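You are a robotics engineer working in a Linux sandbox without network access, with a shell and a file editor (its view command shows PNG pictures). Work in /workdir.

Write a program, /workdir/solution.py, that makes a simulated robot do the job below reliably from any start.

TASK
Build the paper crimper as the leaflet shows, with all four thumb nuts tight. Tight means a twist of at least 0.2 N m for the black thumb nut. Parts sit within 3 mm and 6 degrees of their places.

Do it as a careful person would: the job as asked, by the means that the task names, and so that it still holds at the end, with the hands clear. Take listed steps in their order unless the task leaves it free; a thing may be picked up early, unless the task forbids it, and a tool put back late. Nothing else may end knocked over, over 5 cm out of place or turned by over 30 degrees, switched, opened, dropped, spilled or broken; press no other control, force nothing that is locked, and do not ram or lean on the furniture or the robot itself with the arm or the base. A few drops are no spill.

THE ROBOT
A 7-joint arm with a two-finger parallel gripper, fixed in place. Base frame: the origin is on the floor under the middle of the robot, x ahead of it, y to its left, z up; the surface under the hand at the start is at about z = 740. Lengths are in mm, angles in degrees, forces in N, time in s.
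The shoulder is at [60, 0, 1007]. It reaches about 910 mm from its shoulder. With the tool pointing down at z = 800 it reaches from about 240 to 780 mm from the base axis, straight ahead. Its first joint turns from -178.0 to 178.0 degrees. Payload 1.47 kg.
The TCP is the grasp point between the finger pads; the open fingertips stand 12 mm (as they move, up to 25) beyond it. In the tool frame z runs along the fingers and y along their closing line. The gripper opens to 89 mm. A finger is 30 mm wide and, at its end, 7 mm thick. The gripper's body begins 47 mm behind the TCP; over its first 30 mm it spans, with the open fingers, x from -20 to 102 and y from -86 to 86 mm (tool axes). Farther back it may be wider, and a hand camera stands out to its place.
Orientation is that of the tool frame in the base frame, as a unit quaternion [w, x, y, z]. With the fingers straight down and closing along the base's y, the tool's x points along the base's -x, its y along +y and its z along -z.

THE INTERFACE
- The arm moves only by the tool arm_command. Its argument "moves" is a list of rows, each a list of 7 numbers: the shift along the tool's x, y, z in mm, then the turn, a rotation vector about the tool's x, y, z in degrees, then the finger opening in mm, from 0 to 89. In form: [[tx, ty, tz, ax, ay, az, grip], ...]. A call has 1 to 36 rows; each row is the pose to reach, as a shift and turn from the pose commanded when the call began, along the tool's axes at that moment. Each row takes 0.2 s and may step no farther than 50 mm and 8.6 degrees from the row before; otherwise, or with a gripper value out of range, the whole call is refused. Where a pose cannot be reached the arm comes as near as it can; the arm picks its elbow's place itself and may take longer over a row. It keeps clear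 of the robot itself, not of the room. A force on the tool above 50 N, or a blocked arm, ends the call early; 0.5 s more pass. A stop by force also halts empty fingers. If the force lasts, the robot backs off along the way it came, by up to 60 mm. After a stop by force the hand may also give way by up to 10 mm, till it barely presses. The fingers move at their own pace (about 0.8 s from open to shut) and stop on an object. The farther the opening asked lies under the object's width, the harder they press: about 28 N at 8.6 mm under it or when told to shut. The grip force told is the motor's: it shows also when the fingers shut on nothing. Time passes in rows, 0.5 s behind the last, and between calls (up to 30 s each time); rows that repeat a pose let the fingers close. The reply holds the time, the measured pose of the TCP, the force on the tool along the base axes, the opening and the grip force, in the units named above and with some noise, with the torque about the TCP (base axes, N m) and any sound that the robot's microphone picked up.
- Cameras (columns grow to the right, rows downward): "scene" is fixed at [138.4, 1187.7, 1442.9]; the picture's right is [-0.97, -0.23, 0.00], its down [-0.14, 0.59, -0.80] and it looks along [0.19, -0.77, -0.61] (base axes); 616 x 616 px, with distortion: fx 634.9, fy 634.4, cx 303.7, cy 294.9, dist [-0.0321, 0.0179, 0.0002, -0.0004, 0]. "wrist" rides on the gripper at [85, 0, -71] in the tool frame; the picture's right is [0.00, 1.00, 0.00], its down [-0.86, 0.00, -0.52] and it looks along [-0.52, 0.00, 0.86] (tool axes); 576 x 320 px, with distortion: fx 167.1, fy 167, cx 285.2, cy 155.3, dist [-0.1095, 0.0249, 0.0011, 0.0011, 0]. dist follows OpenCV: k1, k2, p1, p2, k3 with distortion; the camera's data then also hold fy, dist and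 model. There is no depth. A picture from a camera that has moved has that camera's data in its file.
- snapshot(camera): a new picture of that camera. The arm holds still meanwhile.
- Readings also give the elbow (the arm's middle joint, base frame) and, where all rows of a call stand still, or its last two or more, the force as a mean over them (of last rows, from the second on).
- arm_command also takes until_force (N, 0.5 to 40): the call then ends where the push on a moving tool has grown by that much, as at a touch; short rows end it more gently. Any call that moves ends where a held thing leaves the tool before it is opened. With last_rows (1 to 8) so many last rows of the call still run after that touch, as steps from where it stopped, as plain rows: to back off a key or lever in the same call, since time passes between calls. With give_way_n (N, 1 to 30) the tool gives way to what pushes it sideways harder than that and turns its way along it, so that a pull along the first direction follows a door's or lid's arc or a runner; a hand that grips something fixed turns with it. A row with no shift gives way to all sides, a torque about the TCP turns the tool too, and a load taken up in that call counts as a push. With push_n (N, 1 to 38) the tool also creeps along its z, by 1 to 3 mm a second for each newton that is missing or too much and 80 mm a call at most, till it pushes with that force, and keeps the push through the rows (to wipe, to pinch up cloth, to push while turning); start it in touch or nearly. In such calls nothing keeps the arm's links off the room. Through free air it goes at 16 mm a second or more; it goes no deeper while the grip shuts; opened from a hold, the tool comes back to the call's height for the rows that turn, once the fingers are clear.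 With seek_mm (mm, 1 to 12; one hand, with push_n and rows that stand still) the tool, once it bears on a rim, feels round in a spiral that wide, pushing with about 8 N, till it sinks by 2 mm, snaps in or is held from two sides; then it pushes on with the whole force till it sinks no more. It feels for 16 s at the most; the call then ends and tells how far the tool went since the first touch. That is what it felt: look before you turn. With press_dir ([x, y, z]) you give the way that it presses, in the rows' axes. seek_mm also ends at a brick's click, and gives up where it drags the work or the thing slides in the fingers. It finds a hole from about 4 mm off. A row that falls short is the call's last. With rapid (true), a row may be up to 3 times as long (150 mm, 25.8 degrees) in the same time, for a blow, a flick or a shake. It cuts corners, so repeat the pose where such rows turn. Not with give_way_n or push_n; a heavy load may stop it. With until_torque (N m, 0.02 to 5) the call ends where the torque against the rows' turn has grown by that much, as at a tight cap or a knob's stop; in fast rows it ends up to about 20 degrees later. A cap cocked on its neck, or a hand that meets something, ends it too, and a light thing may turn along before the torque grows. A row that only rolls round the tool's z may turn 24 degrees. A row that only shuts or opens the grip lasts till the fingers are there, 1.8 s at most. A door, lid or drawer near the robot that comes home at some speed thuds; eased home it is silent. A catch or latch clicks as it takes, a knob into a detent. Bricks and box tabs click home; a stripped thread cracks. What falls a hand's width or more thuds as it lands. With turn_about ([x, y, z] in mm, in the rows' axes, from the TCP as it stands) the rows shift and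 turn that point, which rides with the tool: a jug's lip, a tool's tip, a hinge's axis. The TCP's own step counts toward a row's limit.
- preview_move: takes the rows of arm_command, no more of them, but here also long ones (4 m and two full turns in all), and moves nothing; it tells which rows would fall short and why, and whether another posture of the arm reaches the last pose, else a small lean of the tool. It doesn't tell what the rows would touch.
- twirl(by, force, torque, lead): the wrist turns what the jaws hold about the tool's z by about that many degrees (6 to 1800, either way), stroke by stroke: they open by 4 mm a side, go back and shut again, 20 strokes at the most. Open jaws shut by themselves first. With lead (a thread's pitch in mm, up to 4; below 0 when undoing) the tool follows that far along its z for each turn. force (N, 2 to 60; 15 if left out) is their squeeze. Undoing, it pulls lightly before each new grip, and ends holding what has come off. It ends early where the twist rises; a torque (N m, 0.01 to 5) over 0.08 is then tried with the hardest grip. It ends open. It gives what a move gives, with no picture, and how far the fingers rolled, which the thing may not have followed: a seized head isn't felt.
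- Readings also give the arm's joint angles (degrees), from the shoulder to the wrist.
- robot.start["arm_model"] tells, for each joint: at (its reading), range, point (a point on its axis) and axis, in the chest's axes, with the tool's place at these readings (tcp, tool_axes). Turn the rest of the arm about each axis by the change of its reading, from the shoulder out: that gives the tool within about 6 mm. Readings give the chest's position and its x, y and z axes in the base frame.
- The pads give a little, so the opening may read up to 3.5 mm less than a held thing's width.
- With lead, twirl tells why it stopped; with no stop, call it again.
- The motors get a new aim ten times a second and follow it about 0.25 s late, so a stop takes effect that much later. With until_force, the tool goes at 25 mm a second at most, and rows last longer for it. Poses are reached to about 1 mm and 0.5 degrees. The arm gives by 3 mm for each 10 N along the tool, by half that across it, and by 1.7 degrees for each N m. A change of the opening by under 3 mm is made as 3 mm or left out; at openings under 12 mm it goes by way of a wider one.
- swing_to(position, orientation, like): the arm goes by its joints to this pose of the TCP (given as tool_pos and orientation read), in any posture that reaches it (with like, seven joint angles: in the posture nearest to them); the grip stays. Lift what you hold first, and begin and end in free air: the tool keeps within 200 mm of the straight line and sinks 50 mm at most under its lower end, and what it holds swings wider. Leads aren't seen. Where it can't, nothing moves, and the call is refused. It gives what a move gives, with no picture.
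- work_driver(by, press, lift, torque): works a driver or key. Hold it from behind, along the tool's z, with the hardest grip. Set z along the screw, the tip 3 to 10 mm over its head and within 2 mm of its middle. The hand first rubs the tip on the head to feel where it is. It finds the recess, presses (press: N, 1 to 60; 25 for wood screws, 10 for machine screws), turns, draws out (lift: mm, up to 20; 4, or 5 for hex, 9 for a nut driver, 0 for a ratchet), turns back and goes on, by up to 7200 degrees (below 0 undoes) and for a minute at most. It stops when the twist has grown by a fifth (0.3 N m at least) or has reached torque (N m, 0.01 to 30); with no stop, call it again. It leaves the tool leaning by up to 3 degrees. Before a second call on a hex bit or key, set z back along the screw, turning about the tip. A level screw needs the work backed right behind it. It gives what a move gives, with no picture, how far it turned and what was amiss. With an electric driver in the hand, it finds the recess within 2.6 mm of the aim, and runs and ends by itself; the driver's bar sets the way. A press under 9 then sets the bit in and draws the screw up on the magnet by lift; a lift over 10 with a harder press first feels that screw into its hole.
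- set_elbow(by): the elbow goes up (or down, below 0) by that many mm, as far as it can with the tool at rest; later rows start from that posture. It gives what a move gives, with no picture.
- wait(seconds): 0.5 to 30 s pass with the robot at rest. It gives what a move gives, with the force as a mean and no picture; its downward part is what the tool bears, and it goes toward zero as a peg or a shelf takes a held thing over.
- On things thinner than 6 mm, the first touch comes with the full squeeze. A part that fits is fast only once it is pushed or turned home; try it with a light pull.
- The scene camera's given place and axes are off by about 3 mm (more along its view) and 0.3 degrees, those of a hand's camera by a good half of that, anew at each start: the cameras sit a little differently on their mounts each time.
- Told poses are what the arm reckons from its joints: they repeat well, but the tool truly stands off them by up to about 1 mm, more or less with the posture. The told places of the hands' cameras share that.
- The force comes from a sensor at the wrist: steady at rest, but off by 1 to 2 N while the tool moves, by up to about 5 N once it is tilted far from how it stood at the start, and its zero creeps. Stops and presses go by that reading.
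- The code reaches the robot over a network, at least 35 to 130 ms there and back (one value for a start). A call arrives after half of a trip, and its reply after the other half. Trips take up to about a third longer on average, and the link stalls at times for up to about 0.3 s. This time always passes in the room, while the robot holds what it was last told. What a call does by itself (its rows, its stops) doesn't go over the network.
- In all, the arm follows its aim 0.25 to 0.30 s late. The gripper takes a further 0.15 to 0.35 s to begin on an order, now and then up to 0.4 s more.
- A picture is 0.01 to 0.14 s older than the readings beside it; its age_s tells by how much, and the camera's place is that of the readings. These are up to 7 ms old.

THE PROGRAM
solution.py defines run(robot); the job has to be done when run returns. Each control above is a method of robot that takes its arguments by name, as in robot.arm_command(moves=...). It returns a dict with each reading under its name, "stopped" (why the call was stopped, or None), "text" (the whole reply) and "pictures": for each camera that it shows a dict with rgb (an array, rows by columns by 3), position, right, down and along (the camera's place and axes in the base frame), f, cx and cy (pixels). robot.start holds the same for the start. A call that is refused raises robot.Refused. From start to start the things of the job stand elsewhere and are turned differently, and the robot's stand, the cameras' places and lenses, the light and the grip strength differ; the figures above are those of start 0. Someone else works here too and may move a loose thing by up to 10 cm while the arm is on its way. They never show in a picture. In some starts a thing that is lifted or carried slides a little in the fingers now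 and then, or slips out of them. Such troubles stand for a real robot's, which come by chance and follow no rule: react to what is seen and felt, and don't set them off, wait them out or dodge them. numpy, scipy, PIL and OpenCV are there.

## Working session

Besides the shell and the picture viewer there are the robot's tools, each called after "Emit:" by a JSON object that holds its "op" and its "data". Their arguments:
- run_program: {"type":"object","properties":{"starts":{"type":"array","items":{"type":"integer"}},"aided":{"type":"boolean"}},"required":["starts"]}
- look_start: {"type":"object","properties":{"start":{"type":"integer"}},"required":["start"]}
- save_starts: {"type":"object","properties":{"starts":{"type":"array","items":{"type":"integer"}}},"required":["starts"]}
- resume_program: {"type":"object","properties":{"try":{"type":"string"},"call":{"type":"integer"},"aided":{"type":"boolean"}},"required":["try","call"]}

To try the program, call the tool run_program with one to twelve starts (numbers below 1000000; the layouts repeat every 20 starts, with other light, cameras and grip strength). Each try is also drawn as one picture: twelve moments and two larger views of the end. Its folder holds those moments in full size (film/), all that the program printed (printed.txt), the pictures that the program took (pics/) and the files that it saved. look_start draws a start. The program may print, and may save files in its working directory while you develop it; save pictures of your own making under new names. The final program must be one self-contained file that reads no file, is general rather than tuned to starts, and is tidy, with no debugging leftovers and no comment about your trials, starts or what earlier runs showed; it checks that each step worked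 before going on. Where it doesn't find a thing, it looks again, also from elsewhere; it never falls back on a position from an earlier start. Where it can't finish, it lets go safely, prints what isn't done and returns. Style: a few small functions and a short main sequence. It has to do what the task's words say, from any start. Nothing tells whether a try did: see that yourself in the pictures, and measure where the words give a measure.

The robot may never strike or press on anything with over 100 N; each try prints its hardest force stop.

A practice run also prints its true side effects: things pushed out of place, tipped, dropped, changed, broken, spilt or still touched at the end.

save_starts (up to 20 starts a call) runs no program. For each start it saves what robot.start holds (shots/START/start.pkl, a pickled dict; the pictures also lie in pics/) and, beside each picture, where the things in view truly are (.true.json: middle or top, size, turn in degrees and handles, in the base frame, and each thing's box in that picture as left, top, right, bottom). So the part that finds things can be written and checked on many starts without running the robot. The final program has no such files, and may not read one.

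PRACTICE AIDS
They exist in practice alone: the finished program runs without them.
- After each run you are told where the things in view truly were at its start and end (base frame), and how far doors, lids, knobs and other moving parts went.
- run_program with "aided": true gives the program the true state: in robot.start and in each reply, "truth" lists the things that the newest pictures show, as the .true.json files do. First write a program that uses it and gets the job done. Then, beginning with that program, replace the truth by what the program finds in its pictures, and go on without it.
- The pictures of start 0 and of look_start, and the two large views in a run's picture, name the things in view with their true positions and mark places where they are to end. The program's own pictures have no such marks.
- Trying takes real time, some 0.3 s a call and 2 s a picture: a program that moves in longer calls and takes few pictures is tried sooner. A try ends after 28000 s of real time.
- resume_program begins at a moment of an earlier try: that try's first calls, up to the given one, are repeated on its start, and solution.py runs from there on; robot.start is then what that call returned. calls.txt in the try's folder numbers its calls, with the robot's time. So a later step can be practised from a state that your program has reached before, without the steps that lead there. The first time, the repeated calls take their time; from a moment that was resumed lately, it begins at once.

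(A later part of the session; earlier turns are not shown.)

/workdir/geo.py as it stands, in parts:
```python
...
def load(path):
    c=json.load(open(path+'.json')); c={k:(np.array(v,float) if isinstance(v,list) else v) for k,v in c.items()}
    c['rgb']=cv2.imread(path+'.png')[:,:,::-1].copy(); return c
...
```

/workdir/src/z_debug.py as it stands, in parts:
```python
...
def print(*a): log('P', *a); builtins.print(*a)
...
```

```bash
cd /workdir; cat src/g_job.py
```

```text
# ---------------------------------------------------------------- picking up

OVER_RODS = TABLE + ROD_TOP + 15
HELD_FAST = (1.5, 0.4, 0.15, 0.2, 2, 0.3)
HELD_LOOSELY = (7, 0.4, 5, 0.2, 10, 0.3)
BUILD, TURN, MOVE = range(3)
NUT_ROLL = -70


@dataclass
class Grip:
    """The tool's pose in a part's frame, what the grip is good for, and how the part lies if it is put down."""
    kind: Kind
    tool: np.ndarray
    width: float
    lean: float
    use: int
    lie: np.ndarray
    quality: float = 1.0


def height_of(kind, lie):
    return apply(lie, kind.shape.edges[:, :3])[:, 2].max()


def roller_grips(kind):
    """The grips on a roller; those off its middle or slanted along it only serve to move it."""
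    width = kind.widths[1]
    for tip, side, lean in itertools.product((kind.tip, kind.tip / 2), (90, 270), (0, 18, -18, 36, -36, 54, -54)):
        for shift, slant in itertools.product((0, 35, -35), (0, 30)):
            tool = flat(0, 0, 0, side) @ pose((shift, 0, 0), (lean, 0, 0)) @ pose(turn=(0, -slant, 0))
            use = MOVE if shift or slant or abs(lean) > 40 else BUILD
            yield Grip(kind, tool @ pose((slant / 3, 0, fingertip(width) + tip)) @ DOWN, width,
                       abs(lean) + tip + slant + abs(shift), use, kind.lies[1])


def grips(kind, lie):
    """The grips on a part that lies so. The slanted last one turns a fallen part by a quarter as it is put down."""
    upright, middle = lie[2, 2] > 0.5, height_of(kind, lie) / 2
    tip = kind.tip if upright else max(3, middle - 6)
    low = max(3, tip - 10)
    for side in range(0, 360, 90 if kind.period else 15):
        width, closing = kind.widths[side // 90 % 2], (lie @ flat(0, 0, 0, side))[:3, 1]
        if width is None or abs(closing[2]) > 0.1:
            continue
        across = flat(0, 0, 0, heading(closing) - 90)

        def tool(x, z, lean, corner):
            return inv(lie) @ across @ pose((x, 0, z), (0, -lean, 0)) @ pose((corner, 0, fingertip(width))) @ DOWN
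        plain = upright and width == min(filter(None, kind.widths))
        yield Grip(kind, tool(0, tip, 0, 0), width, 0, BUILD if plain else MOVE, lie)
        off = min(np.ptp(apply(inv(across) @ lie, kind.shape.edges[:, :3])[:, 0]) // 3, 22) * bool(kind.period)
        for lean, shift in itertools.product((10, -10, 20, -20, 30, -30, 40, 50), {0, off, -off}):
            corner = np.clip(lean / 2, -15, 15)
            z = low + (15 - abs(corner)) * np.sin(np.radians(abs(lean)))
            yield Grip(kind, tool(shift, z, lean, corner), width, abs(lean) + 2 * abs(shift), MOVE, lie)
        turned = lying(kind.shape, across @ pose(turn=END) @ inv(across) @ lie)
        if turned[2, 2] > lie[2, 2] + 0.5 and height_of(kind, turned) < 60:
            yield Grip(kind, tool(2.4 - 0.7 * (middle - low), low, 55, 15), width, 55, TURN, turned)


def facing(T, grip):
    """Of the poses in which the held part looks the same as in T, the one that is easiest on the arm."""
    def effort(U):
        roll = wrist_roll(U @ grip.tool) - (NUT_ROLL if grip.kind is NUT else 0)
        return stretch(pose((0, 0, 100)) @ U @ grip.tool) > REACH, abs(roll)
    return min((T @ flat(0, 0, 0, yaw) for yaw in np.arange(0, 360, grip.kind.period or 15)), key=effort)


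def is_clear(gap, tool, obstacles, room):
    """Whether the hand has this much room at the tool's pose and on the way down to it."""
    return all(separation(hand(round(gap)), pose((0, 0, up)) @ tool, *obstacle) > room for up in (0, 30) for obstacle in obstacles)


def choose_grip(bench, part):
    """The most useful grip that the arm reaches with room for the fingers."""
    options = []
    for grip in roller_grips(part.kind) if part.kind in ROLLERS else grips(part.kind, part.lie):
        tool = part.pose @ grip.tool
        lowest = apply(tool, hand(round(grip.width + 12)).edges[:, :3])[:, 2].min()
        if lowest > TABLE + 0.5 and reachable(tool) and reachable(pose((0, 0, 35)) @ tool):
            if part.kind in ROLLERS and not reachable(pose((0, 0, 100)) @ facing(bench.base @ bench.seat, grip) @ grip.tool):
                grip.use = MOVE
            options.append(grip)
    options.sort(key=lambda g: (g.use, g.lean + g.width / 5, abs(wrist_roll(part.pose @ g.tool))))
    near = bench.obstacles(part.pose, but=part)
    for room, grip in itertools.product((3, 0), options):
        if is_clear(grip.width + 12, part.pose @ grip.tool, near, room):
            return grip
    return None


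def approach(arm, bench, part):
    """Brings the open fingers over the part; returns the part as seen from there and its grip, or None."""
    tool = None
    for _ in range(4):
        grip = choose_grip(bench, part)
        bench.forget(part)
        if grip is None:
            return None
        if tool is not None and arm.grip == grip.width + 12 and norm(twist(inv(tool) @ part.pose @ grip.tool)[3:]) < 20:
            return part, grip
        arm.grip, tool = grip.width + 12, part.pose @ grip.tool
        hover = within_reach(tool, tool[2, 3] + 45 + part.kind.shape.radius)
        arm.travel(hover, OVER_RODS + 30 if norm((hover - arm.pose)[:2, 3]) > 10 else 0)
        view = arm.look()
        again = [p for p in bench.scan(view) if p.kind is part.kind and norm((p.pose - part.pose)[:2, 3]) < 35]
        quality, part = (1, again[0]) if again else measure(view, part, part.kind in bench.fallen)
        if quality < 0.55:
            return None
    return None


def pick(arm, bench, part):
    """Takes the part and lifts it; returns its grip as measured, or None."""
    found = approach(arm, bench, part)
    if not found:
        return None
    part, grip = found
    arm.move(pose((0, 0, 30)) @ part.pose @ grip.tool, 12)
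    view = arm.look()
    view.blockers += bench.assembly()
    quality, part = measure(view, part, part.kind in bench.fallen)
    tool = part.pose @ grip.tool
    if quality > 0.5 and arm.move(pose((0, 0, 24)) @ tool, 4) and arm.move(tool, 4, until_force=6):
        arm.set_grip(grip.width - 10)
        if abs(arm.gap - grip.width) < 3:
            offset = twist(inv(tool) @ arm.pose)
            grip.tool = grip.tool @ pose(offset[:3] * [1, 0, 1], offset[3:] * [0, 1, 0])
            astray = part.kind in ROLLERS and part.kind in bench.fallen
            grip.quality, T = held_fit(arm.look(), arm, grip, astray)
            grip.tool = inv(T) @ arm.pose
            arm.shift((0, 0, 35), 8)
            return grip
        arm.set_grip(grip.width + 12)
    look_round(arm, bench)
    return None


def look_round(arm, bench):
    """Lifts the empty hand and looks at what lies under it."""
    arm.shift((0, 0, 30), 10)
    arm.move(within_reach(arm.aim, TABLE + 200), 20)
    arm.set_grip(89)
    bench.scan(arm.look())


def holding(arm, grip):
    return arm.gap > grip.width - 5 and arm.reply['grip_force'] > 8


def held_fit(view, arm, grip, loosely):
    """The quality of fit and the pose of the held part: right where the grip has it, or anywhere on the pads."""
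    shape, T, pads = grip.kind.shape, arm.pose @ inv(grip.tool), arm.pose @ pose((0, 0, 20))
    return locate(view, shape, T, HELD_LOOSELY, pads) if loosely else refine([view], shape, T, HELD_FAST, pads)


def has_slid(view, arm, grip):
    """Measures anew how the part sits in the fingers; returns whether that has changed."""
    def pixels(T):
        now, before = (view.project(apply(U, grip.kind.shape.edges[:, :3])) for U in (T, arm.pose @ inv(grip.tool)))
        return norm(now - before, axis=1).mean()
    (quality, T), (other, U) = (held_fit(view, arm, grip, loosely) for loosely in (False, True))
    if quality < min(other, grip.quality) - 0.1 and pixels(U) > 2:
        T = U
    slid, grip.tool = pixels(T) > 2, inv(T) @ arm.pose
    view.blockers.append((grip.kind.shape, T))
    return slid


# ---------------------------------------------------------------- putting down

BESIDE = [*circle(0.8, 4)[[0, 2, 1, 3]], *circle(1.4, 8)[[0, 4, 1, 5, 3, 7, 2, 6]], *circle(0.6, 3), *circle(2.2, 8)]


def carry(arm, grip, target):
    """Carries the held part over the rods till the tool is at the target; returns whether it got there with it."""
    hanging = arm.pose[2, 3] - apply(arm.pose @ inv(grip.tool), grip.kind.shape.edges[:, :3])[:, 2].min()
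    return holding(arm, grip) and arm.travel(target, OVER_RODS + 15 + hanging) and holding(arm, grip)


def release(arm, grip, rise):
    arm.set_grip(grip.width + 9)
    arm.shift((0, 0, rise), 12)


def free_spot(bench, grip, tool):
    """The held part as it can be put down: in its rest, or where there is room to take it with a better grip."""
    if grip.kind in bench.rests and grip.kind not in bench.fallen and grip.use == BUILD:
        return Part(grip.kind, facing(bench.rests[grip.kind], grip), grip.kind.lies[0])
    room = np.min([shape.distance(apply(inv(T), bench.spots + (0, 0, 5))) for shape, T in bench.obstacles()], axis=0)
    merit = np.minimum(room, 90) + 200 * bench.bare - 0.05 * norm(bench.spots - tool[:3, 3], axis=1)
    for wanted, spot in itertools.product((TURN, MOVE), bench.spots[np.argsort(-merit)[:30]]):
        near = bench.obstacles(pose(spot))
        parts = [Part(grip.kind, flat(*spot, yaw) @ grip.lie, grip.lie) for yaw in range(0, 360, 30)]
        for part in sorted(parts, key=lambda p: abs(wrist_roll(p.pose @ grip.tool) - wrist_roll(tool))):
            there = part.pose @ grip.tool
            if (reachable(there) and reachable(pose((0, 0, 60)) @ there) and is_clear(grip.width + 9, there, near, 8) and
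                    all(separation(grip.kind.shape, part.pose, *obstacle) > 20 for obstacle in near)):
                later = choose_grip(bench, part)
                if later and later.use <= wanted:
                    return part
    raise Trouble(f'there is no room to set down the {grip.kind.name}')


def set_aside(arm, bench, grip):
    """Puts the held part down to take it anew; returns whether it was held till then."""
    part = free_spot(bench, grip, arm.pose)
    if not carry(arm, grip, pose((0, 0, 28)) @ part.pose @ grip.tool):
        if holding(arm, grip):
            raise Trouble(f'the way with the {grip.kind.name} is blocked')
        return False
    has_slid(arm.look(), arm, grip)
    arm.move(pose((0, 0, 15)) @ part.pose @ grip.tool, 4)
    arm.move(pose((0, 0, -6)) @ part.pose @ grip.tool, 1.5, until_force=4)
    release(arm, grip, 50)
    bench.loose.append(part)
    if part.lie[2, 3] != grip.kind.lies[0][2, 3] and grip.kind in ROLLERS:
        bench.fallen.add(grip.kind)
    return True


def base_has_moved(view, bench):
    """Looks whether the base still stands in its place, and notes the new one if not."""
    def fit(T, *sigmas):
        for sigma in sigmas:
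            quality, T = locate(view, BASE.shape, T, sigma)
        return quality, T
    view.blockers += bench.assembly()[1:]
    quality, T = fit(bench.base, (2, 2, 0.01, 0.01, 0.01, 0.5))
    if quality < 0.45:
        quality, T = fit(bench.base, (45, 45, 0.01, 0.01, 0.01, 12), ON_TABLE)
    moved = quality > 0.4 and norm(apply(T, circle(70, 8)) - apply(bench.base, circle(70, 8)), axis=1).max() > 3.2
    if moved:
        bench.base = T
    return moved


def lower(arm, grip, levels, goal):
    """Lowers the tool through the levels till the part is under the goal; where it catches, it is tried beside that spot."""
    def level():
        return (arm.pose @ inv(grip.tool))[2, 3]
    caught_at, start = np.inf, arm.aim
    while norm((arm.aim - start)[:2, 3]) < 4.5:
        arm.follow([pose((0, 0, z - arm.aim[2, 3])) @ arm.aim for z in levels if z < arm.aim[2, 3]], until_force=4)
        if goal < level() < caught_at - 2.5 and holding(arm, grip):
            has_slid(arm.look(), arm, grip)
            caught_at, above, offsets = level(), pose((0, 0, 2.5)) @ arm.aim, list(BESIDE)
        if level() <= goal or not holding(arm, grip):
            return holding(arm, grip)
        if len(offsets) < len(BESIDE) - 7 and level() < goal + 4.5 and grip.kind is not NUT:
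            return True
        if not offsets:
            break
        arm.follow([above, above @ pose(offsets.pop(0))])
    return False


def insert(arm, bench, grip):
    """Lowers the held part over its rods, pins or bearings; returns whether it is then seen in its seat."""
    kind, top = grip.kind, ROD_TOP - bench.seat[2, 3]
    entry, clear = {FEED: (9, 100), KNOB: (7, top + 22), PLAIN: (7, top + 22)}.get(kind, (top, top + 12))
    seat = inv(bench.base) @ facing(bench.base @ bench.seat, grip)

    def tool(height):
        return pose((0, 0, height)) @ bench.base @ seat @ grip.tool @ pose(arm.bias)
    for _ in range(3):
        if not carry(arm, grip, tool(clear)):
            return False
        view = arm.look()
        if has_slid(view, arm, grip):
            return False
        if not base_has_moved(view, bench):
            break
    arm.move(tool(clear - 6), 3)
    home, floor = tool(0)[2, 3], (bench.base @ seat)[2, 3]
    stop = max(0, TABLE + ROD_TOP - 44 - home) if kind in (BLACK, WHITE) else 0
    heights = np.r_[clear:entry + 6:-4, entry + 4:max(entry - 17, 4):-1.5, entry - 17:stop + 4:-4, stop + 4:(stop or -2.5) - 0.1:-1]
    if lower(arm, grip, home + heights, floor + (7 if kind is NUT else stop + 2)):
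        arm.bias = np.clip(arm.bias + 0.4 * (inv(tool(0)) @ arm.aim)[:3, 3] * [1, 1, 0], -1.5, 1.5)
        if kind is NUT:
            screw(arm, tool(0)[2, 3])
    elif holding(arm, grip):
        arm.shift((0, 0, home + clear - arm.aim[2, 3]), 4, until_force=20)
        return False
    release(arm, grip, max(TABLE + ROD_TOP + 35 - arm.pose[2, 3], 25))
    return is_seated(arm, bench, Part(kind, seat))


def is_seated(arm, bench, part):
    """Whether the part is seen in its seat, from here or from farther back; if so, it is noted as built."""
    for _ in range(2):
        view = arm.look()
        view.blockers += bench.assembly()
        seat = bench.base @ part.pose
        quality, T = locate(view, part.kind.shape, seat, (0.55, 0.55, 3, 0.3, 0.3, 0.4))
        if quality > 0.4 and abs((T - seat)[2, 3]) < 5:
            bench.built.append(part)
            return True
        arm.move(arm.aim @ pose((-35, 0, -15)), 12)
        base_has_moved(arm.look(), bench)
    return False


# ---------------------------------------------------------------- the nuts

PITCH = 1.0
NUT_TORQUE = 0.35
TEST_TORQUE = 0.27


def screw(arm, home):
    """Turns the nut between the fingers down till it is tight; home is the tool's level then."""
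    start = arm.aim
    for _ in range(8):
        arm.take(arm.robot.twirl(by=900, force=15, torque=NUT_TORQUE, lead=PITCH))
        arm.grip = 36
        if arm.reply['stopped']:
            return
        start = pose((0, 0, max(home - start[2, 3], -PITCH * arm.reply['fingers rolled'] / 360))) @ start
        arm.move(start)
    raise Trouble('a thumb nut did not get tight')


def holds_twist(arm):
    """Whether the nut between the fingers stands a firm twist."""
    arm.set_grip(14)
    arm.follow([arm.aim @ flat(0, 0, 0, angle) for angle in np.arange(0.5, 15, 0.5)], until_torque=TEST_TORQUE)
    stopped = arm.reply['stopped']
    arm.set_grip(36)
    return stopped


def check_nuts(arm, bench):
    """Tries each nut once more, since the buffers give as its neighbours are done up."""
    grip = next(grips(NUT, np.eye(4)))
    for nut in (p for p in bench.built if p.kind is NUT):
        tool = facing(bench.base @ nut.pose, grip) @ grip.tool
        arm.travel(pose((0, 0, 25)) @ tool, 0)
        arm.move(tool, 4, until_force=6)
        if not holds_twist(arm):
            screw(arm, tool[2, 3])
        release(arm, grip, 30)


# ---------------------------------------------------------------- the job

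def search_base(arm, bench, kind):
    """Looks on and round the base for a part that fell; one that fell into its seat is noted as built."""
    arm.grip = 89
    views = orbit(arm, bench.base, 10, 205)
    for view in views:
        bench.scan(view)
        del view.blockers[1:]
    quality, part = find_perched(views, bench, kind) if bench.lacks(kind) else (0, None)
    if quality < 0.45:
        return
    for yaw in range(0, 360, kind.period or 5):
        off = twist(inv(bench.base @ bench.seat @ flat(0, 0, 0, yaw)) @ part.pose)
        if kind is not NUT and norm(off[:3]) < 4 and norm(off[3:]) < 6:
            return bench.built.append(Part(kind, bench.seat @ flat(0, 0, 0, yaw)))
    bench.loose.append(part)


def fetch(arm, bench, part):
    """Takes the part and builds it in, or sets it down for a better grip; returns whether it got lost on the way."""
    grip = pick(arm, bench, part)
    if grip is None:
        bench.misses.append(part.pose[:2, 3])
        return False
    if grip.use == BUILD and insert(arm, bench, grip):
        return False
    return not (holding(arm, grip) and set_aside(arm, bench, grip))


def build(arm, bench, kind):
    """Builds in a part of this kind, looking for it anew whenever it is not where it was."""
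    step = len(bench.built)
    for attempt in range(16):
        part = bench.likeliest(kind, arm.pose[:3, 3])
        lost = part is not None and fetch(arm, bench, part)
        if lost or attempt == 3:
            bench.fallen.add(kind)
        if lost:
            look_round(arm, bench)
        if (lost or part is None) and kind in bench.fallen and bench.lacks(kind):
            search_base(arm, bench, kind)
        if len(bench.built) > step:
            return
        if part is None and bench.lacks(kind):
            survey(arm, bench, attempt + 1)
    raise Trouble(f'a {kind.name} could not be built in')


def withdraw(arm):
    """Sets down whatever is still held and lifts the hand clear."""
    if arm.reply['grip_force'] > 8:
        arm.shift((0, 0, TABLE + 15 - arm.aim[2, 3]), 4, until_force=4)
        arm.set_grip(min(arm.gap + 9, 89))
    arm.shift((0, 0, max(TABLE + 240 - arm.aim[2, 3], 0)), 15)


def run(robot):
    arm = Arm(robot)
    to_do = [kind.name for kind, _ in STEPS] + ['last check of the nuts']
    try:
        base, views = calibrate(arm, find_base(arm))
        bench = Bench(base, find_leaflet(base, views))
        survey(arm, bench)
        for kind, _ in STEPS:
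            build(arm, bench, kind)
            to_do.pop(0)
        check_nuts(arm, bench)
        print('The crimper is built and its nuts are tight.')
    except (Trouble, robot.Refused) as trouble:
        print(f'Stopped: {trouble}. Not done: {", ".join(to_do)}.')
    withdraw(arm)
```

```bash
cd /workdir; cat src/z_debug.py src/x_drop.py src/x_tumble.py mk.sh hz.py t9.py sm.py lg.sh ed.py
```

```text
# ---------------------------------------------------------------- DEBUG LAYER (not in the final program)
import pickle, time, builtins
np.set_printoptions(precision=2, suppress=True, linewidth=200)
_LOG = open('log.txt', 'w'); _S = {'n': 0, 'clock': 0, 'depth': 0}; _FITS = []
def log(*a):
    builtins.print(f"[{_S['n']} {_S['clock']:.0f}s]", *a, file=_LOG, flush=True)
def print(*a): log('P', *a); builtins.print(*a)
class _Robot:
    def __init__(s, r): s.r = r; s.start = r.start; s.Refused = r.Refused
    def __getattr__(s, name):
        def call(**kw):
            t0 = time.time(); out = getattr(s.r, name)(**kw); _S['t_' + name] = _S.get('t_' + name, 0) + time.time() - t0; _S['n'] += 1; _S['clock'] = out.get('clock', _S['clock'])
            if out.get('truth'): _S['truth'] = out['truth']['things'] if isinstance(out['truth'], dict) else out['truth']
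            if 'tool_pos' in out:
                extra = [l for l in out['text'].split('\n') if l.split(':')[0] not in ('clock','tool_pos','orientation','force','moment','finger_gap','grip_force','joint angles','elbow','chest position','chest axes','mean force',"joints allow a turn about the tool's z of")]
                log('  .', name[:5], len(kw.get('moves', [])), out['tool_pos'], 'F', out['force'], 'M%.2f' % out['moment'][2], 'g', out['finger_gap'], out['grip_force'], 'j', [round(j) for j in out['joint angles']], ' '.join(extra).replace("the commanded pose now lies on the row's line, as far along as the tool got",'')[:400])
                _S['last'] = out
            elif name == 'snapshot' and kw['camera'] == 'wrist' and 'last' in _S:
                o = _S['last']; w, x, y, z = o['orientation']
                _S.setdefault('mounts', []).append(twist(inv(pose(o['tool_pos'], Rotation.from_quat([x, y, z, w]).as_rotvec(degrees=True)) @ MOUNT) @ camera_pose(out['pictures']['wrist'])))
            return out
        return call
def _lie(p): return '' if p.lie is None else (f'@{p.lie[2,3]:.0f}' * int(p.lie[2,3] != 25) if p.kind in ROLLERS else 'OVER' if p.lie[2,2] < -.5 else 'SIDE' if abs(p.lie[2,1]) > .5 else 'END' if abs(p.lie[2,0]) > .5 else '')
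def _fmt(v):
    if isinstance(v, np.ndarray) and v.ndim == 1: return ''
    if isinstance(v, np.ndarray) and v.shape == (4, 4): return f"({v[0,3]:.1f},{v[1,3]:.1f},{v[2,3]:.1f} y{heading(v[:3,0]):.1f} t{np.degrees(np.arccos(min(1,abs(v[2,2])))):.1f})"
    if isinstance(v, Kind): return v.name
    if isinstance(v, Part): return v.kind.name + _fmt(v.pose) + _lie(v)
    if isinstance(v, Grip): return f"{v.kind.name}{_fmt(v.tool)} w{v.width} l{v.lean} {'BUILD TURN MOVE'.split()[v.use]}"
    if isinstance(v, (list, tuple)): return '[' + ' '.join(map(_fmt, v)) + ']'
    if isinstance(v, (float, np.floating)): return f'{v:.2f}'
    if isinstance(v, (Arm, Bench, View, Shape)): return ''
    return str(v)
def _wrap(f):
    def g(*a, **k):
        log('>', f.__name__, *[_fmt(x) for x in a]); out = f(*a, **k); log('<', f.__name__, _fmt(out), a[0].bias[:2].round(1) if f.__name__ == 'insert' else ''); return out
    return g
for _n in 'search_base find_perched choose_grip find_base calibrate find_leaflet build pick set_aside insert screw survey lower has_slid is_seated base_has_moved look_round holds_twist free_spot'.split():
    if _n in globals(): globals()[_n] = _wrap(globals()[_n])
_scan = Bench.scan
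def _scan2(self, view, *a, **k):
    t = time.time(); out = _scan(self, view, *a, **k); log('  scan', ' '.join(f"{p.kind.name.split()[0][:3]}{p.kind.name[-3:]}({p.pose[0,3]:.0f},{p.pose[1,3]:.0f}){_lie(p)}{'?'*int(p.doubt>1000)}" for p in out), f'{time.time()-t:.1f}s'); return out
Bench.scan = _scan2
def _wrapfit(fn):
    def g(view, shape, T, sigma, frame=None):
        _S['depth'] += 1; q, U = fn(view, shape, T, sigma, frame); _S['depth'] -= 1
        if _S['depth']: return q, U
        F = T if frame is None else frame
        if isinstance(view, list):
            if len(view) > 1: return q, U
            view = view[0]
        name = next((x.name for x in KINDS + [BASE] if x.shape is shape), '?')
        log('  fit', name, fn.__name__[:3], _fmt(U), twist(inv(F) @ U @ inv(T) @ F).round(1), f'q={q:.2f}')
        _FITS.append(dict(n=_S['n'], name=name, camera=view.camera, T0=T, T=U, frame=frame, q=q, sigma=sigma, tool=view.blockers[0][1] if view.blockers else None, gap=_S['last']['finger_gap'])); return q, U
    return g
refine = _wrapfit(refine); locate = _wrapfit(locate)
_run = run
def run(robot):
    t = time.time()
    try: _run(_Robot(robot))
    except Exception as e:
        import traceback; log(traceback.format_exc()); builtins.print('EXC', repr(e))
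    finally:
        log('mount', np.mean(_S.get('mounts', [0]), axis=0), np.std(_S.get('mounts', [0]), axis=0), {k: round(v) for k, v in _S.items() if k[:2] == 't_'}, 'real', round(time.time() - t)); pickle.dump(_FITS, open('fits.pkl', 'wb'))

# DEV: let parts fall over the base on purpose, and stop before the screwing
_rng = np.random.default_rng(); _DROPS = set(_rng.choice(16, 6, replace=False, p=np.r_[[1.] * 10, [.6] * 4, 1.5, 1.5] / 15.4).tolist()); log('P drops', sorted(_DROPS))
_insert = insert
def insert(arm, bench, grip):
    n = len(bench.built)
    if n not in _DROPS or not holding(arm, grip): return _insert(arm, bench, grip)
    _DROPS.discard(n)
    hanging = arm.pose[2, 3] - apply(arm.pose @ inv(grip.tool), grip.kind.shape.edges[:, :3])[:, 2].min()
    end = facing(bench.base @ bench.seat, grip) @ grip.tool; h = OVER_RODS + 15 + hanging
    path = line(within_reach(arm.aim, h), within_reach(end, h), 40); back = min(int(_rng.choice([0, 0, 1, 2, 3, 4])), len(path) - 1)
    arm.follow(line(arm.aim, within_reach(arm.aim, h), 25))
    if back == 0:
        arm.follow(path); arm.move(pose(np.r_[_rng.normal(0, 2, 2), 0]) @ arm.aim); arm.set_grip(grip.width + 8)
    else:
        k = len(path) - back - 1
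        if k: arm.follow(path[:k])
        arm.grip = grip.width + 8; arm.follow(path[k:] + [path[-1]] * 2)
    arm.set_grip(grip.width - 10); log('P DROP', n, grip.kind.name, back)
    return False
_fp = find_perched
def find_perched(views, bench, kind):
    q, p = _fp(views, bench, kind)
    tr = [(t['centre'], t.get('tilt')) for t in _S.get('truth') or [] if t['name'] == kind.name and norm(np.array(t['centre'][:2]) - bench.base[:2, 3]) < 190 and all(norm(apply(bench.base @ b.pose, b.kind.shape.faces[:, :3].mean(0)) - t['centre']) > 8 for b in bench.built)]
    log('P PERCH', len(bench.built), f'q={q:.2f}', p and (apply(p.pose, kind.shape.faces[:, :3].mean(0)).round().tolist(), _lie(p), round(np.degrees(np.arccos(min(1, (p.pose @ inv(p.lie))[2, 2]))))), 'true', tr)
    pickle.dump((bench.base, bench.leaflet, [(KINDS.index(b.kind), b.pose) for b in bench.built], [(KINDS.index(b.kind), b.pose) for b in bench.loose], tr), open(f"perch{_S['n']}.pkl", 'wb'))
    return q, p
def screw(arm, home):
    release(arm, next(grips(NUT, np.eye(4))), 40); raise Trouble('DEV END')
_build = build
def build(arm, bench, kind):
    if not _DROPS or max(_DROPS) < len(bench.built): raise Trouble('DEV END')
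    return _build(arm, bench, kind)
def print(*a): log('P', *a); builtins.print(str(a[0])[:60])

SIGN = 1
def run2(robot):
    global SIGN
    arm = Arm(robot)
    base, views = calibrate(arm, find_base(arm)); bench = Bench(base, find_leaflet(base, views)); survey(arm, bench)
    for kind in TEST:
        log('> build', kind.name); bench.fallen.add(kind); at = base[:3, 3]
        for SIGN in (-1, 1):
            for attempt in range(6):
                part = bench.likeliest(kind, at)
                if part is None: survey(arm, bench, attempt); continue
                at = part.pose[:3, 3]
                if SIGN < 0 and part.lie[2, 2] < (-.5 if OVER in kind.tumbles else .5): break
                if SIGN > 0 and part.lie[2, 2] > .5: break
                grip = pick(arm, bench, part)
                if grip is None: continue
                if holding(arm, grip) and set_aside(arm, bench, grip): at = bench.loose[-1].pose[:3, 3]
                look_round(arm, bench); part = bench.likeliest(kind, at)
                tr = [t for t in _S.get('truth') or [] if t['name'] == kind.name and norm(np.array(t['centre']) - at) < 90]
                log('P', 'saw', part and _lie(part), 'true', [(t['tilt'], t['centre'][2]) for t in tr])
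_run = run2
TEST = [BLACK, TEAL, NUT, BUFFER, WHITE, FEED]
cd /workdir; cat src/[a-g]_*.py > solution.py; [ "$1" = final ] || cat src/z_debug.py >> solution.py; [ -n "$2" ] && cat $2 >> solution.py; python3 -c "import ast;ast.parse(open('solution.py').read())"
"""offline harness: views of a run with calibrated cameras"""
from pic import *
import re, time
np.set_printoptions(precision=2, suppress=True, linewidth=200)
def run_views(r):
    d=rundir(r); calls=[l.split() for l in open(d+'/calls.txt') if l[0].isdigit()]
    snaps=[int(c[0]) for c in calls if c[-1]=='snapshot']
    F=fits(r); f=F[0]; mount=inv(f['tool'])@f['camera']
    gaps={}; base=None
    for l in open(d+'/log.txt'):
        m=re.match(r'\[(\d+) .* g ([\d.]+) ',l)
        if m: gaps[int(m[1])]=float(m[2])
        m=re.search(r'< calibrate \[?\(([-\d.]+),([-\d.]+),([-\d.]+) y([-\d.]+)',l)
        if m: base=flat(*map(float,m.groups()))
    def view(c):
        p=picture(r,c)
        if p['rgb'].shape[0]>400: return View(p,camera_pose(p))
        tool=camera_pose(p)@inv(MOUNT); g=gaps[max(k for k in gaps if k<=c)]
        return View(p,tool@mount,[(hand(round(g),1.2,whole=False),tool)])
    return snaps, view, base
def show(views, items=(), S=1, crop=None, n=None, name='view/p.png'):
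    tiles=[]
    for v,its in zip(views,items or [[]]*len(views)):
        im=cv2.resize(v.rgb.clip(0,255).astype(np.uint8),None,fx=S,fy=S,interpolation=cv2.INTER_CUBIC)
        for sh,T in its:
            pts,_=sh.outline(apply(inv(T),v.eye))
            for u in v.project(apply(T,pts)): cv2.circle(im,tuple(np.round((u+.5)*S-.5).astype(int).clip(-999,9999).tolist()),0,(255,0,0),-1)
        c=crop or ([28,30,628,330] if v.rgb.shape[0]<500 else [48,48,648,648])
        tiles.append(im[int(c[1]*S):int(c[3]*S),int(c[0]*S):int(c[2]*S)].copy())
    n=n or max(1,min(len(tiles),1250//tiles[0].shape[1]))
    while len(tiles)%n: tiles.append(0*tiles[0])
    Image.fromarray(np.vstack([np.hstack(tiles[i:i+n]) for i in range(0,len(tiles),n)])).save(name)
"""t9.py RUN step kindword call call ... : offline find_perched"""
from hz import *
def bench_at(base,step):
    b=Bench(base,base@flat(200,0,0)); b.built=[Part(k,pose(s)) for k,s in STEPS[:step]]; return b
def test(r,step,calls,b=None):
    snaps,view,base=run_views(r); b=b or bench_at(base,step); K=STEPS[step][0]
    vs=[view(c) for c in calls]; maps=[evidence(v,b,K) for v in vs]
    t=time.time(); q,p=find_perched(vs,b,K); T=inv(base)@p.pose if p else np.eye(4)
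    print(r,calls[0],K.name,f'{time.time()-t:.1f}s q={q:.2f}',p and (apply(p.pose,K.shape.faces[:,:3].mean(0)).round(0),'inbase',T[:3,3].round(0),'lie',p.lie[2,:3].round(0),'tilt',round(np.degrees(np.arccos(min(1,(p.pose@inv(p.lie))[2,2]))))))
    tiles=[]
    for v,m in zip(vs,maps):
        im=v.rgb.clip(0,255).astype(np.uint8); mm=np.dstack([m.clip(0,1)*255,(-m).clip(0,1)*90,(-m).clip(0,1)*90]).astype(np.uint8)
        u=v.project(apply(base,(0,0,40))).astype(int); out=[]
        for a in (im,mm):
            a=cv2.resize(a,None,fx=1.5,fy=1.5,interpolation=cv2.INTER_CUBIC)
            if p and not out:
                for w in v.project(apply(p.pose,K.shape.outline(apply(inv(p.pose),v.eye))[0])): cv2.circle(a,tuple(np.round((w+.5)*1.5-.5).astype(int).clip(-999,9999).tolist()),0,(255,0,0),-1)
            y,x=int(u[1]*1.5),int(u[0]*1.5); out.append(np.pad(a,((150,150),(150,150),(0,0)))[y:y+300,x:x+300])
        tiles.append(out)
    return tiles
if __name__=='__main__':
    rows=[]
    for a in sys.argv[1:]:
        r,step,*calls=a.split(','); t=test(r,int(step),list(map(int,calls))); rows.append(np.hstack([t[0][0],t[0][1],t[1][0],t[1][1]]))
    Image.fromarray(np.vstack(rows)).save('view/p.png')
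"""sm.py RUN... : one-line-per-step summary"""
import sys, glob, re
for pat in sys.argv[1:]:
  for d in sorted(glob.glob(f'/workdir/runs/{pat}*')):
    out=[]; last=''; bias=''; fit=[]; low=None
    for l in open(d+'/log.txt'):
        m=re.match(r'\[(\d+) (\d+)s\] +(.*)',l)
        if not m:
            if 'Error' in l or 'Trouble:' in l: out.append('\n'+l.strip()[-150:])
            continue
        n,t,s=m.groups(); s=re.sub(r' +',' ',s).strip(); last=f'{n} calls {t}s'
        if s.startswith('fit '): fit=(fit+[re.sub(r'.*\) ','',s).replace('-0. ','0 ').replace(' 0. ',' 0 ')])[-2:]
        elif s.startswith('> build'): out.append(f"| {n}:{s.split()[2][:3]}{s.split()[-1][0]}")
        elif s.startswith('< pick None'): out.append(f'MISS@{n}')
        elif s.startswith('< pick'):
            x=re.search(r' l(-?[\d.]+) (\w+)',s)
            if float(x[1])>0 or x[2]!='BUILD': out.append(f'{x[2]}{float(x[1]):.0f}@{n}')
        elif s.startswith('> pick') and re.search('SIDE|END|OVER|@',s): out.append(re.search(r'SIDE|END|OVER|@\d+',s)[0])
        elif s.startswith('> set_aside'): out.append('aside')
        elif s.startswith('> survey'): out.append('SURVEY')
        elif s.startswith('> look_round'): out.append('look')
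        elif s.startswith('> lower'): low=int(n)
        elif s.startswith('< lower'):
            k=(int(n)-low-1)//2
            if k or 'True' not in s: out.append(f'c{k}'+('' if 'True' in s else f'FAIL@{n}'))
        elif s.startswith('< insert'): bias=s[s.index('['):]
        elif s.startswith('< has_slid True'): out.append(f'SLID@{n}'+str(fit))
        elif s.startswith('< has_slid') and max(float(f.split('q=')[1]) for f in fit)<0.5: out.append(f'lowq@{n}')
        elif s.startswith('< base_has_moved True'): out.append(f'BASE@{n}'+fit[-1])
        elif s.startswith('< is_seated') and ('False' in s or float(fit[-1].split('q=')[1])<0.55): out.append(f'SEAT@{n}'+s[11:]+fit[-1])
        elif s.startswith('< holds_twist'): out.append('holds' if 'None' not in s else 'LOOSE')
        elif s.startswith("P "): out.append(f"<{n} {s[2:130] if s[2:6]!=chr(83)+chr(116)+chr(111)+chr(112) else s[2:45]}>")
        elif s.startswith('. twirl'): out.append('tw'+re.search(r'rolled: (-?\d+)',s)[1])
        elif s.startswith('. '):
            x=s[s.index(' j [')+1:].split(']',1)[1].strip()
            if 'left the tool' in x: out.append(f'LEFT@{n}'+'thud'*('thud' in x))
            elif x and 'changed by as much' not in x and 'torque' not in x: out.append(f'!{n}:{x[:100]}!')
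        elif s.startswith('mount'): last+=' real '+s.split()[-1]
    print(d.split('/')[-1], last, bias, ' '.join(out)); print()
#!/bin/bash
# usage: lg.sh RUN [from-call] [to-call] [all]  : compact log
d=/workdir/runs/$1; [ -d $d ] || d=$(ls -d /workdir/runs/$1*| head -1)
awk -v a=${2:-0} -v b=${3:-99999} '{n=substr($1,2)+0; if (($0 !~ /^\[/ && b==99999 && $0 !~ /^ *[~^]/) || (n>=a && n<=b)) print}' $d/log.txt | if [ -n "$4" ]; then cat; else grep -v '   \. \|  scan\|  fit\|> build\|< build\|base off'; fi | sed 's/the commanded pose now lies on the row.s line, as far along as the tool got//; s/the force on the tool changed by as much as was asked/touch/; s/  */ /g; s/ side block//g' | cut -c1-${W:-230}
def sub(f,a,b,n=1):
    f='src/'+f; s=open(f).read(); assert a in s,(f,a); assert n==0 or s.count(a)==n,(f,a,s.count(a)); open(f,'w').write(s.replace(a,b))
def between(f,a,b,new):
    f='src/'+f; s=open(f).read(); i=s.index(a); j=s.index(b,i+1) if b else len(s); open(f,'w').write(s[:i]+new+s[j:])
```

```bash
cd /workdir; ls runs | tail -30; grep -h "twirl" runs/022*/log.txt | sed 's/.*j \[[^]]*\]//' | sed 's/[0-9.-]\+/N/g' | sort | uniq -c | sort -rn | cut -c1-330; grep -h "twirl\|holds_twist" runs/022_start43/log.txt | tail -22 | cut -c1-330
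```

```text
017_start33
017_start34
017_start39
018_start39
019_start9
020_start9
021_start33
021_start39
022_start42
022_start43
022_start45
022_start46
022_start47
022_start48
022_start50
022_start51
022_start52
022_start53
022_start54
022_start55
023_start60
023_start61
023_start62
023_start63
023_start64
023_start65
023_start66
023_start68
023_start69
023_start70
     72  fingers rolled: N strokes: N
     54  fingers rolled: N strokes: N stopped: the twist at the wrist rose to the torque asked for
      1 [N Ns] mount [N  N N N N N] [N N N N N N] {'t_snapshot': N, 't_arm_command': N, 't_swing_to': N, 't_twirl': N} real N
      1 [N Ns] mount [N  N N N N  N] [N N N N N N] {'t_snapshot': N, 't_arm_command': N, 't_swing_to': N, 't_twirl': N} real N
      1 [N Ns] mount [N  N N N  N N] [N N N  N N N] {'t_snapshot': N, 't_arm_command': N, 't_swing_to': N, 't_twirl': N} real N
      1 [N Ns] mount [N  N N N  N N] [N N  N N N N] {'t_snapshot': N, 't_arm_command': N, 't_swing_to': N, 't_twirl': N} real N
      1 [N Ns] mount [N  N N  N  N  N] [N N N N N N] {'t_snapshot': N, 't_arm_command': N, 't_swing_to': N, 't_twirl': N} real N
      1 [N Ns] mount [N  N N   N  N  N  ] [N N N N N N] {'t_snapshot': N, 't_arm_command': N, 't_swing_to': N, 't_twirl': N} real N
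      1 [N Ns] mount [N   N N  N  N  N] [N N N N N N] {'t_snapshot': N, 't_arm_command': N, 't_swing_to': N, 't_twirl': N} real N
      1 [N Ns] mount [N   N  N N  N N] [N N N N N N] {'t_snapshot': N, 't_arm_command': N, 't_swing_to': N, 't_twirl': N} real N
      1 [N Ns] mount [ N    N N  N   N  N  ] [N N N N N N] {'t_snapshot': N, 't_arm_command': N, 't_swing_to': N, 't_twirl': N} real N
[436 914s]   . twirl 0 [454.0, 131.5, 890.3] F [0.7, -0.1, 0.9] g 35.5 0.0 j [9, -4, 9, 134, 3, 50, 22] fingers rolled: 360.0 strokes: 5 stopped: the twist at the wrist rose to the torque asked for
[456 1004s]   . twirl 0 [505.7, 131.4, 894.5] F [0.8, -0.2, 0.8] g 37.6 0.1 j [16, 4, 0, 126, 2, 50, 75] fingers rolled: 900.0 strokes: 6
[458 1066s]   . twirl 0 [506.1, 131.5, 891.7] F [0.6, -0.3, 0.9] g 35.5 0.0 j [12, 4, 4, 125, 1, 51, 75] fingers rolled: 900.0 strokes: 6
[460 1103s]   . twirl 0 [505.6, 131.7, 889.9] F [0.9, -0.4, 1.1] g 35.5 0.1 j [11, 5, 5, 125, 2, 51, 49] fingers rolled: 376.0 strokes: 4 stopped: the twist at the wrist rose to the torque asked for
[479 1193s]   . twirl 0 [454.0, 267.6, 894.3] F [0.6, -0.6, 0.8] g 35.5 0.1 j [20, 6, 14, 122, 0, 52, 64] fingers rolled: 900.0 strokes: 7
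[481 1257s]   . twirl 0 [455.0, 267.4, 893.5] F [0.8, -0.7, 1.1] g 35.5 0.0 j [21, 7, 14, 122, -1, 52, 65] fingers rolled: 900.0 strokes: 7
[483 1295s]   . twirl 0 [454.0, 267.7, 890.9] F [0.7, -0.5, 1.3] g 35.5 0.2 j [20, 7, 14, 122, 0, 52, 46] fingers rolled: 386.0 strokes: 5 stopped: the twist at the wrist rose to the torque asked for
[503 1384s]   . twirl 0 [506.1, 267.8, 894.6] F [0.7, -0.7, 0.7] g 36.5 0.0 j [30, 14, 1, 112, 1, 54, 76] fingers rolled: 900.0 strokes: 7
[505 1447s]   . twirl 0 [506.0, 267.6, 892.7] F [0.3, -0.7, 0.8] g 35.5 0.1 j [26, 14, 5, 112, -1, 54, 76] fingers rolled: 900.0 strokes: 6
[507 1484s]   . twirl 0 [506.3, 267.6, 891.3] F [0.3, -0.7, 0.5] g 35.5 0.1 j [23, 14, 8, 112, -1, 54, 52] fingers rolled: 377.0 strokes: 4 stopped: the twist at the wrist rose to the torque asked for
[513 1491s] > holds_twist 
[516 1498s] < holds_twist stopped in row 12: the torque grew by the amount asked; the commanded pose is now the measured one 
[521 1505s] > holds_twist 
[524 1515s] < holds_twist None 
[525 1527s]   . twirl 0 [505.7, 132.0, 891.6] F [0.2, -0.8, 0.5] g 35.5 0.1 j [15, 4, 1, 125, 0, 51, 100] fingers rolled: 1.0 strokes: 2 stopped: the twist at the wrist rose to the torque asked for
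[530 1534s] > holds_twist 
[533 1546s] < holds_twist None 
[534 1559s]   . twirl 0 [453.6, 268.6, 891.3] F [0.3, -0.8, 0.4] g 37.6 0.0 j [25, 6, 10, 122, -1, 51, 96] fingers rolled: 10.0 strokes: 2 stopped: the twist at the wrist rose to the torque asked for
[539 1566s] > holds_twist 
[542 1577s] < holds_twist None 
[543 1590s]   . twirl 0 [505.9, 268.3, 891.4] F [0.4, -0.9, 0.5] g 36.5 0.1 j [25, 14, 6, 112, -2, 54, 101] fingers rolled: 9.0 strokes: 2 stopped: the twist at the wrist rose to the torque asked for
[546 1594s] mount [-0.4   0.23 -0.12  0.04  0.02  0.02] [0.29 0.29 0.23 0.07 0.05 0.05] {'t_snapshot': 67, 't_arm_command': 883, 't_swing_to': 16, 't_twirl': 1725} real 2961
```

```bash
cd /workdir; grep -H "P PERCH" runs/023*/log.txt | sed 's/runs.023_start//; s/.log.txt//' | cut -c1-190 | awk -F: '{c[$1]++; if (c[$1]<=7) print}'; ls shots/ | head -3; python3 - <<'E'
import json,glob
f=sorted(glob.glob('/workdir/shots/*/pics/*scene*.true.json'))[0]
d=json.load(open(f)); print(str(d)[:900])
E
```

```text
60:[227 484s] P PERCH 2 q=0.75 ([426.0, 313.0, 788.0], '', 16) true [([426.0, 317.0, 787.0], 31)]
60:[275 581s] P PERCH 3 q=0.47 ([343.0, 448.0, 711.0], 'END', 11) true []
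60:[321 675s] P PERCH 3 q=0.30 ([351.0, 440.0, 745.0], 'END', 14) true []
60:[378 801s] P PERCH 4 q=0.86 ([353.0, 173.0, 779.0], 'SIDE', 0) true []
61:[250 466s] P PERCH 4 q=0.00 None true [([529.0, -81.0, 795.0], 0)]
61:[262 500s] P PERCH 4 q=0.00 None true [([529.0, -81.0, 795.0], 0)]
61:[316 614s] P PERCH 4 q=0.00 None true [([529.0, -81.0, 795.0], 0)]
61:[358 703s] P PERCH 4 q=0.00 None true [([529.0, -81.0, 795.0], 0)]
61:[404 804s] P PERCH 4 q=0.00 None true [([529.0, -81.0, 795.0], 0)]
61:[459 932s] P PERCH 4 q=0.00 None true [([529.0, -81.0, 795.0], 0)]
64:[113 229s] P PERCH 0 q=0.73 ([481.0, 47.0, 767.0], '', 1) true [([480.0, 48.0, 767.0], 0)]
64:[208 433s] P PERCH 1 q=0.72 ([541.0, 85.0, 769.0], 'SIDE', 21) true [([540.0, 86.0, 769.0], 113)]
64:[255 533s] P PERCH 1 q=0.12 ([286.0, 113.0, 873.0], 'END', 10) true []
64:[288 605s] P PERCH 1 q=0.14 ([276.0, 112.0, 849.0], '', 25) true []
65:[100 196s] P PERCH 1 q=0.85 ([577.0, 165.0, 767.0], '', 0) true [([577.0, 165.0, 767.0], 0)]
65:[118 256s] P PERCH 1 q=0.82 ([577.0, 165.0, 767.0], '', 0) true [([577.0, 165.0, 767.0], 0)]
65:[136 314s] P PERCH 1 q=0.82 ([577.0, 165.0, 767.0], '', 0) true [([577.0, 165.0, 767.0], 0)]
65:[154 368s] P PERCH 1 q=0.83 ([577.0, 165.0, 767.0], '', 0) true [([577.0, 165.0, 767.0], 0)]
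65:[200 487s] P PERCH 1 q=0.83 ([577.0, 165.0, 767.0], '', 0) true [([577.0, 165.0, 767.0], 0)]
68:[88 165s] P PERCH 0 q=0.83 ([520.0, 218.0, 767.0], '', 0) true [([519.0, 218.0, 767.0], 0)]
68:[480 855s] P PERCH 8 q=0.94 ([585.0, 235.0, 783.0], '', 19) true [([584.0, 235.0, 784.0], 20)]
68:[825 1342s] P PERCH 8 q=0.93 ([587.0, 238.0, 783.0], '', 19) true [([586.0, 238.0, 784.0], 20)]
69:[93 182s] P PERCH 1 q=0.64 ([509.0, 109.0, 767.0], 'OVER', 2) true [([509.0, 109.0, 767.0], 0)]
69:[117 251s] P PERCH 1 q=0.66 ([509.0, 109.0, 767.0], '', 2) true [([509.0, 109.0, 767.0], 0)]
69:[302 613s] P PERCH 5 q=0.40 ([502.0, 66.0, 679.0], '', 27) true []
69:[314 642s] P PERCH 5 q=0.40 ([503.0, 70.0, 700.0], '', 32) true []
69:[352 718s] P PERCH 5 q=0.16 ([525.0, 85.0, 713.0], '', 10) true []
69:[503 1015s] P PERCH 7 q=0.00 None true [([530.0, 218.0, 825.0], 0)]
69:[515 1043s] P PERCH 7 q=0.00 None true [([530.0, 218.0, 825.0], 0)]
70:[247 514s] P PERCH 1 q=0.21 ([398.0, 157.0, 953.0], 'SIDE', 28) true []
0
1
10
{'time_s': 0.0, 'things': [{'name': 'black side block', 'centre': [582.0, 413.0, 753.0], 'size': [22.0, 74.0, 26.0], 'yaw': 11.0, 'tilt': 0, 'foot_top_z': [740.0, 766.0], 'box': [150, 297, 174, 336]}, {'name': 'black side block', 'centre': [417.0, 115.0, 753.0], 'size': [22.0, 74.0, 26.0], 'yaw': -152.0, 'tilt': 0, 'foot_top_z': [740.0, 766.0], 'box': [287, 223, 307, 254]}, {'name': 'white side block', 'centre': [396.0, 656.0, 755.0], 'size': [22.0, 74.0, 31.0], 'yaw': -86.0, 'tilt': 0, 'foot_top_z': [740.0, 771.0], 'box': [185, 425, 244, 459]}, {'name': 'white side block', 'centre': [337.0, 100.0, 755.0], 'size': [22.0, 74.0, 31.0], 'yaw': 43.0, 'tilt': 0, 'foot_top_z': [740.0, 771.0], 'box': [323, 223, 351, 250]}, {'name': 'teal side block', 'centre': [362.0, 570.0, 754.0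], 'size': [22.0, 74.0, 28.0], 'yaw': -80.0, 'tilt': 0, 'foot_top_z': [740.0, 768.0], 'box': [230, 389, 283, 416]}, 
```

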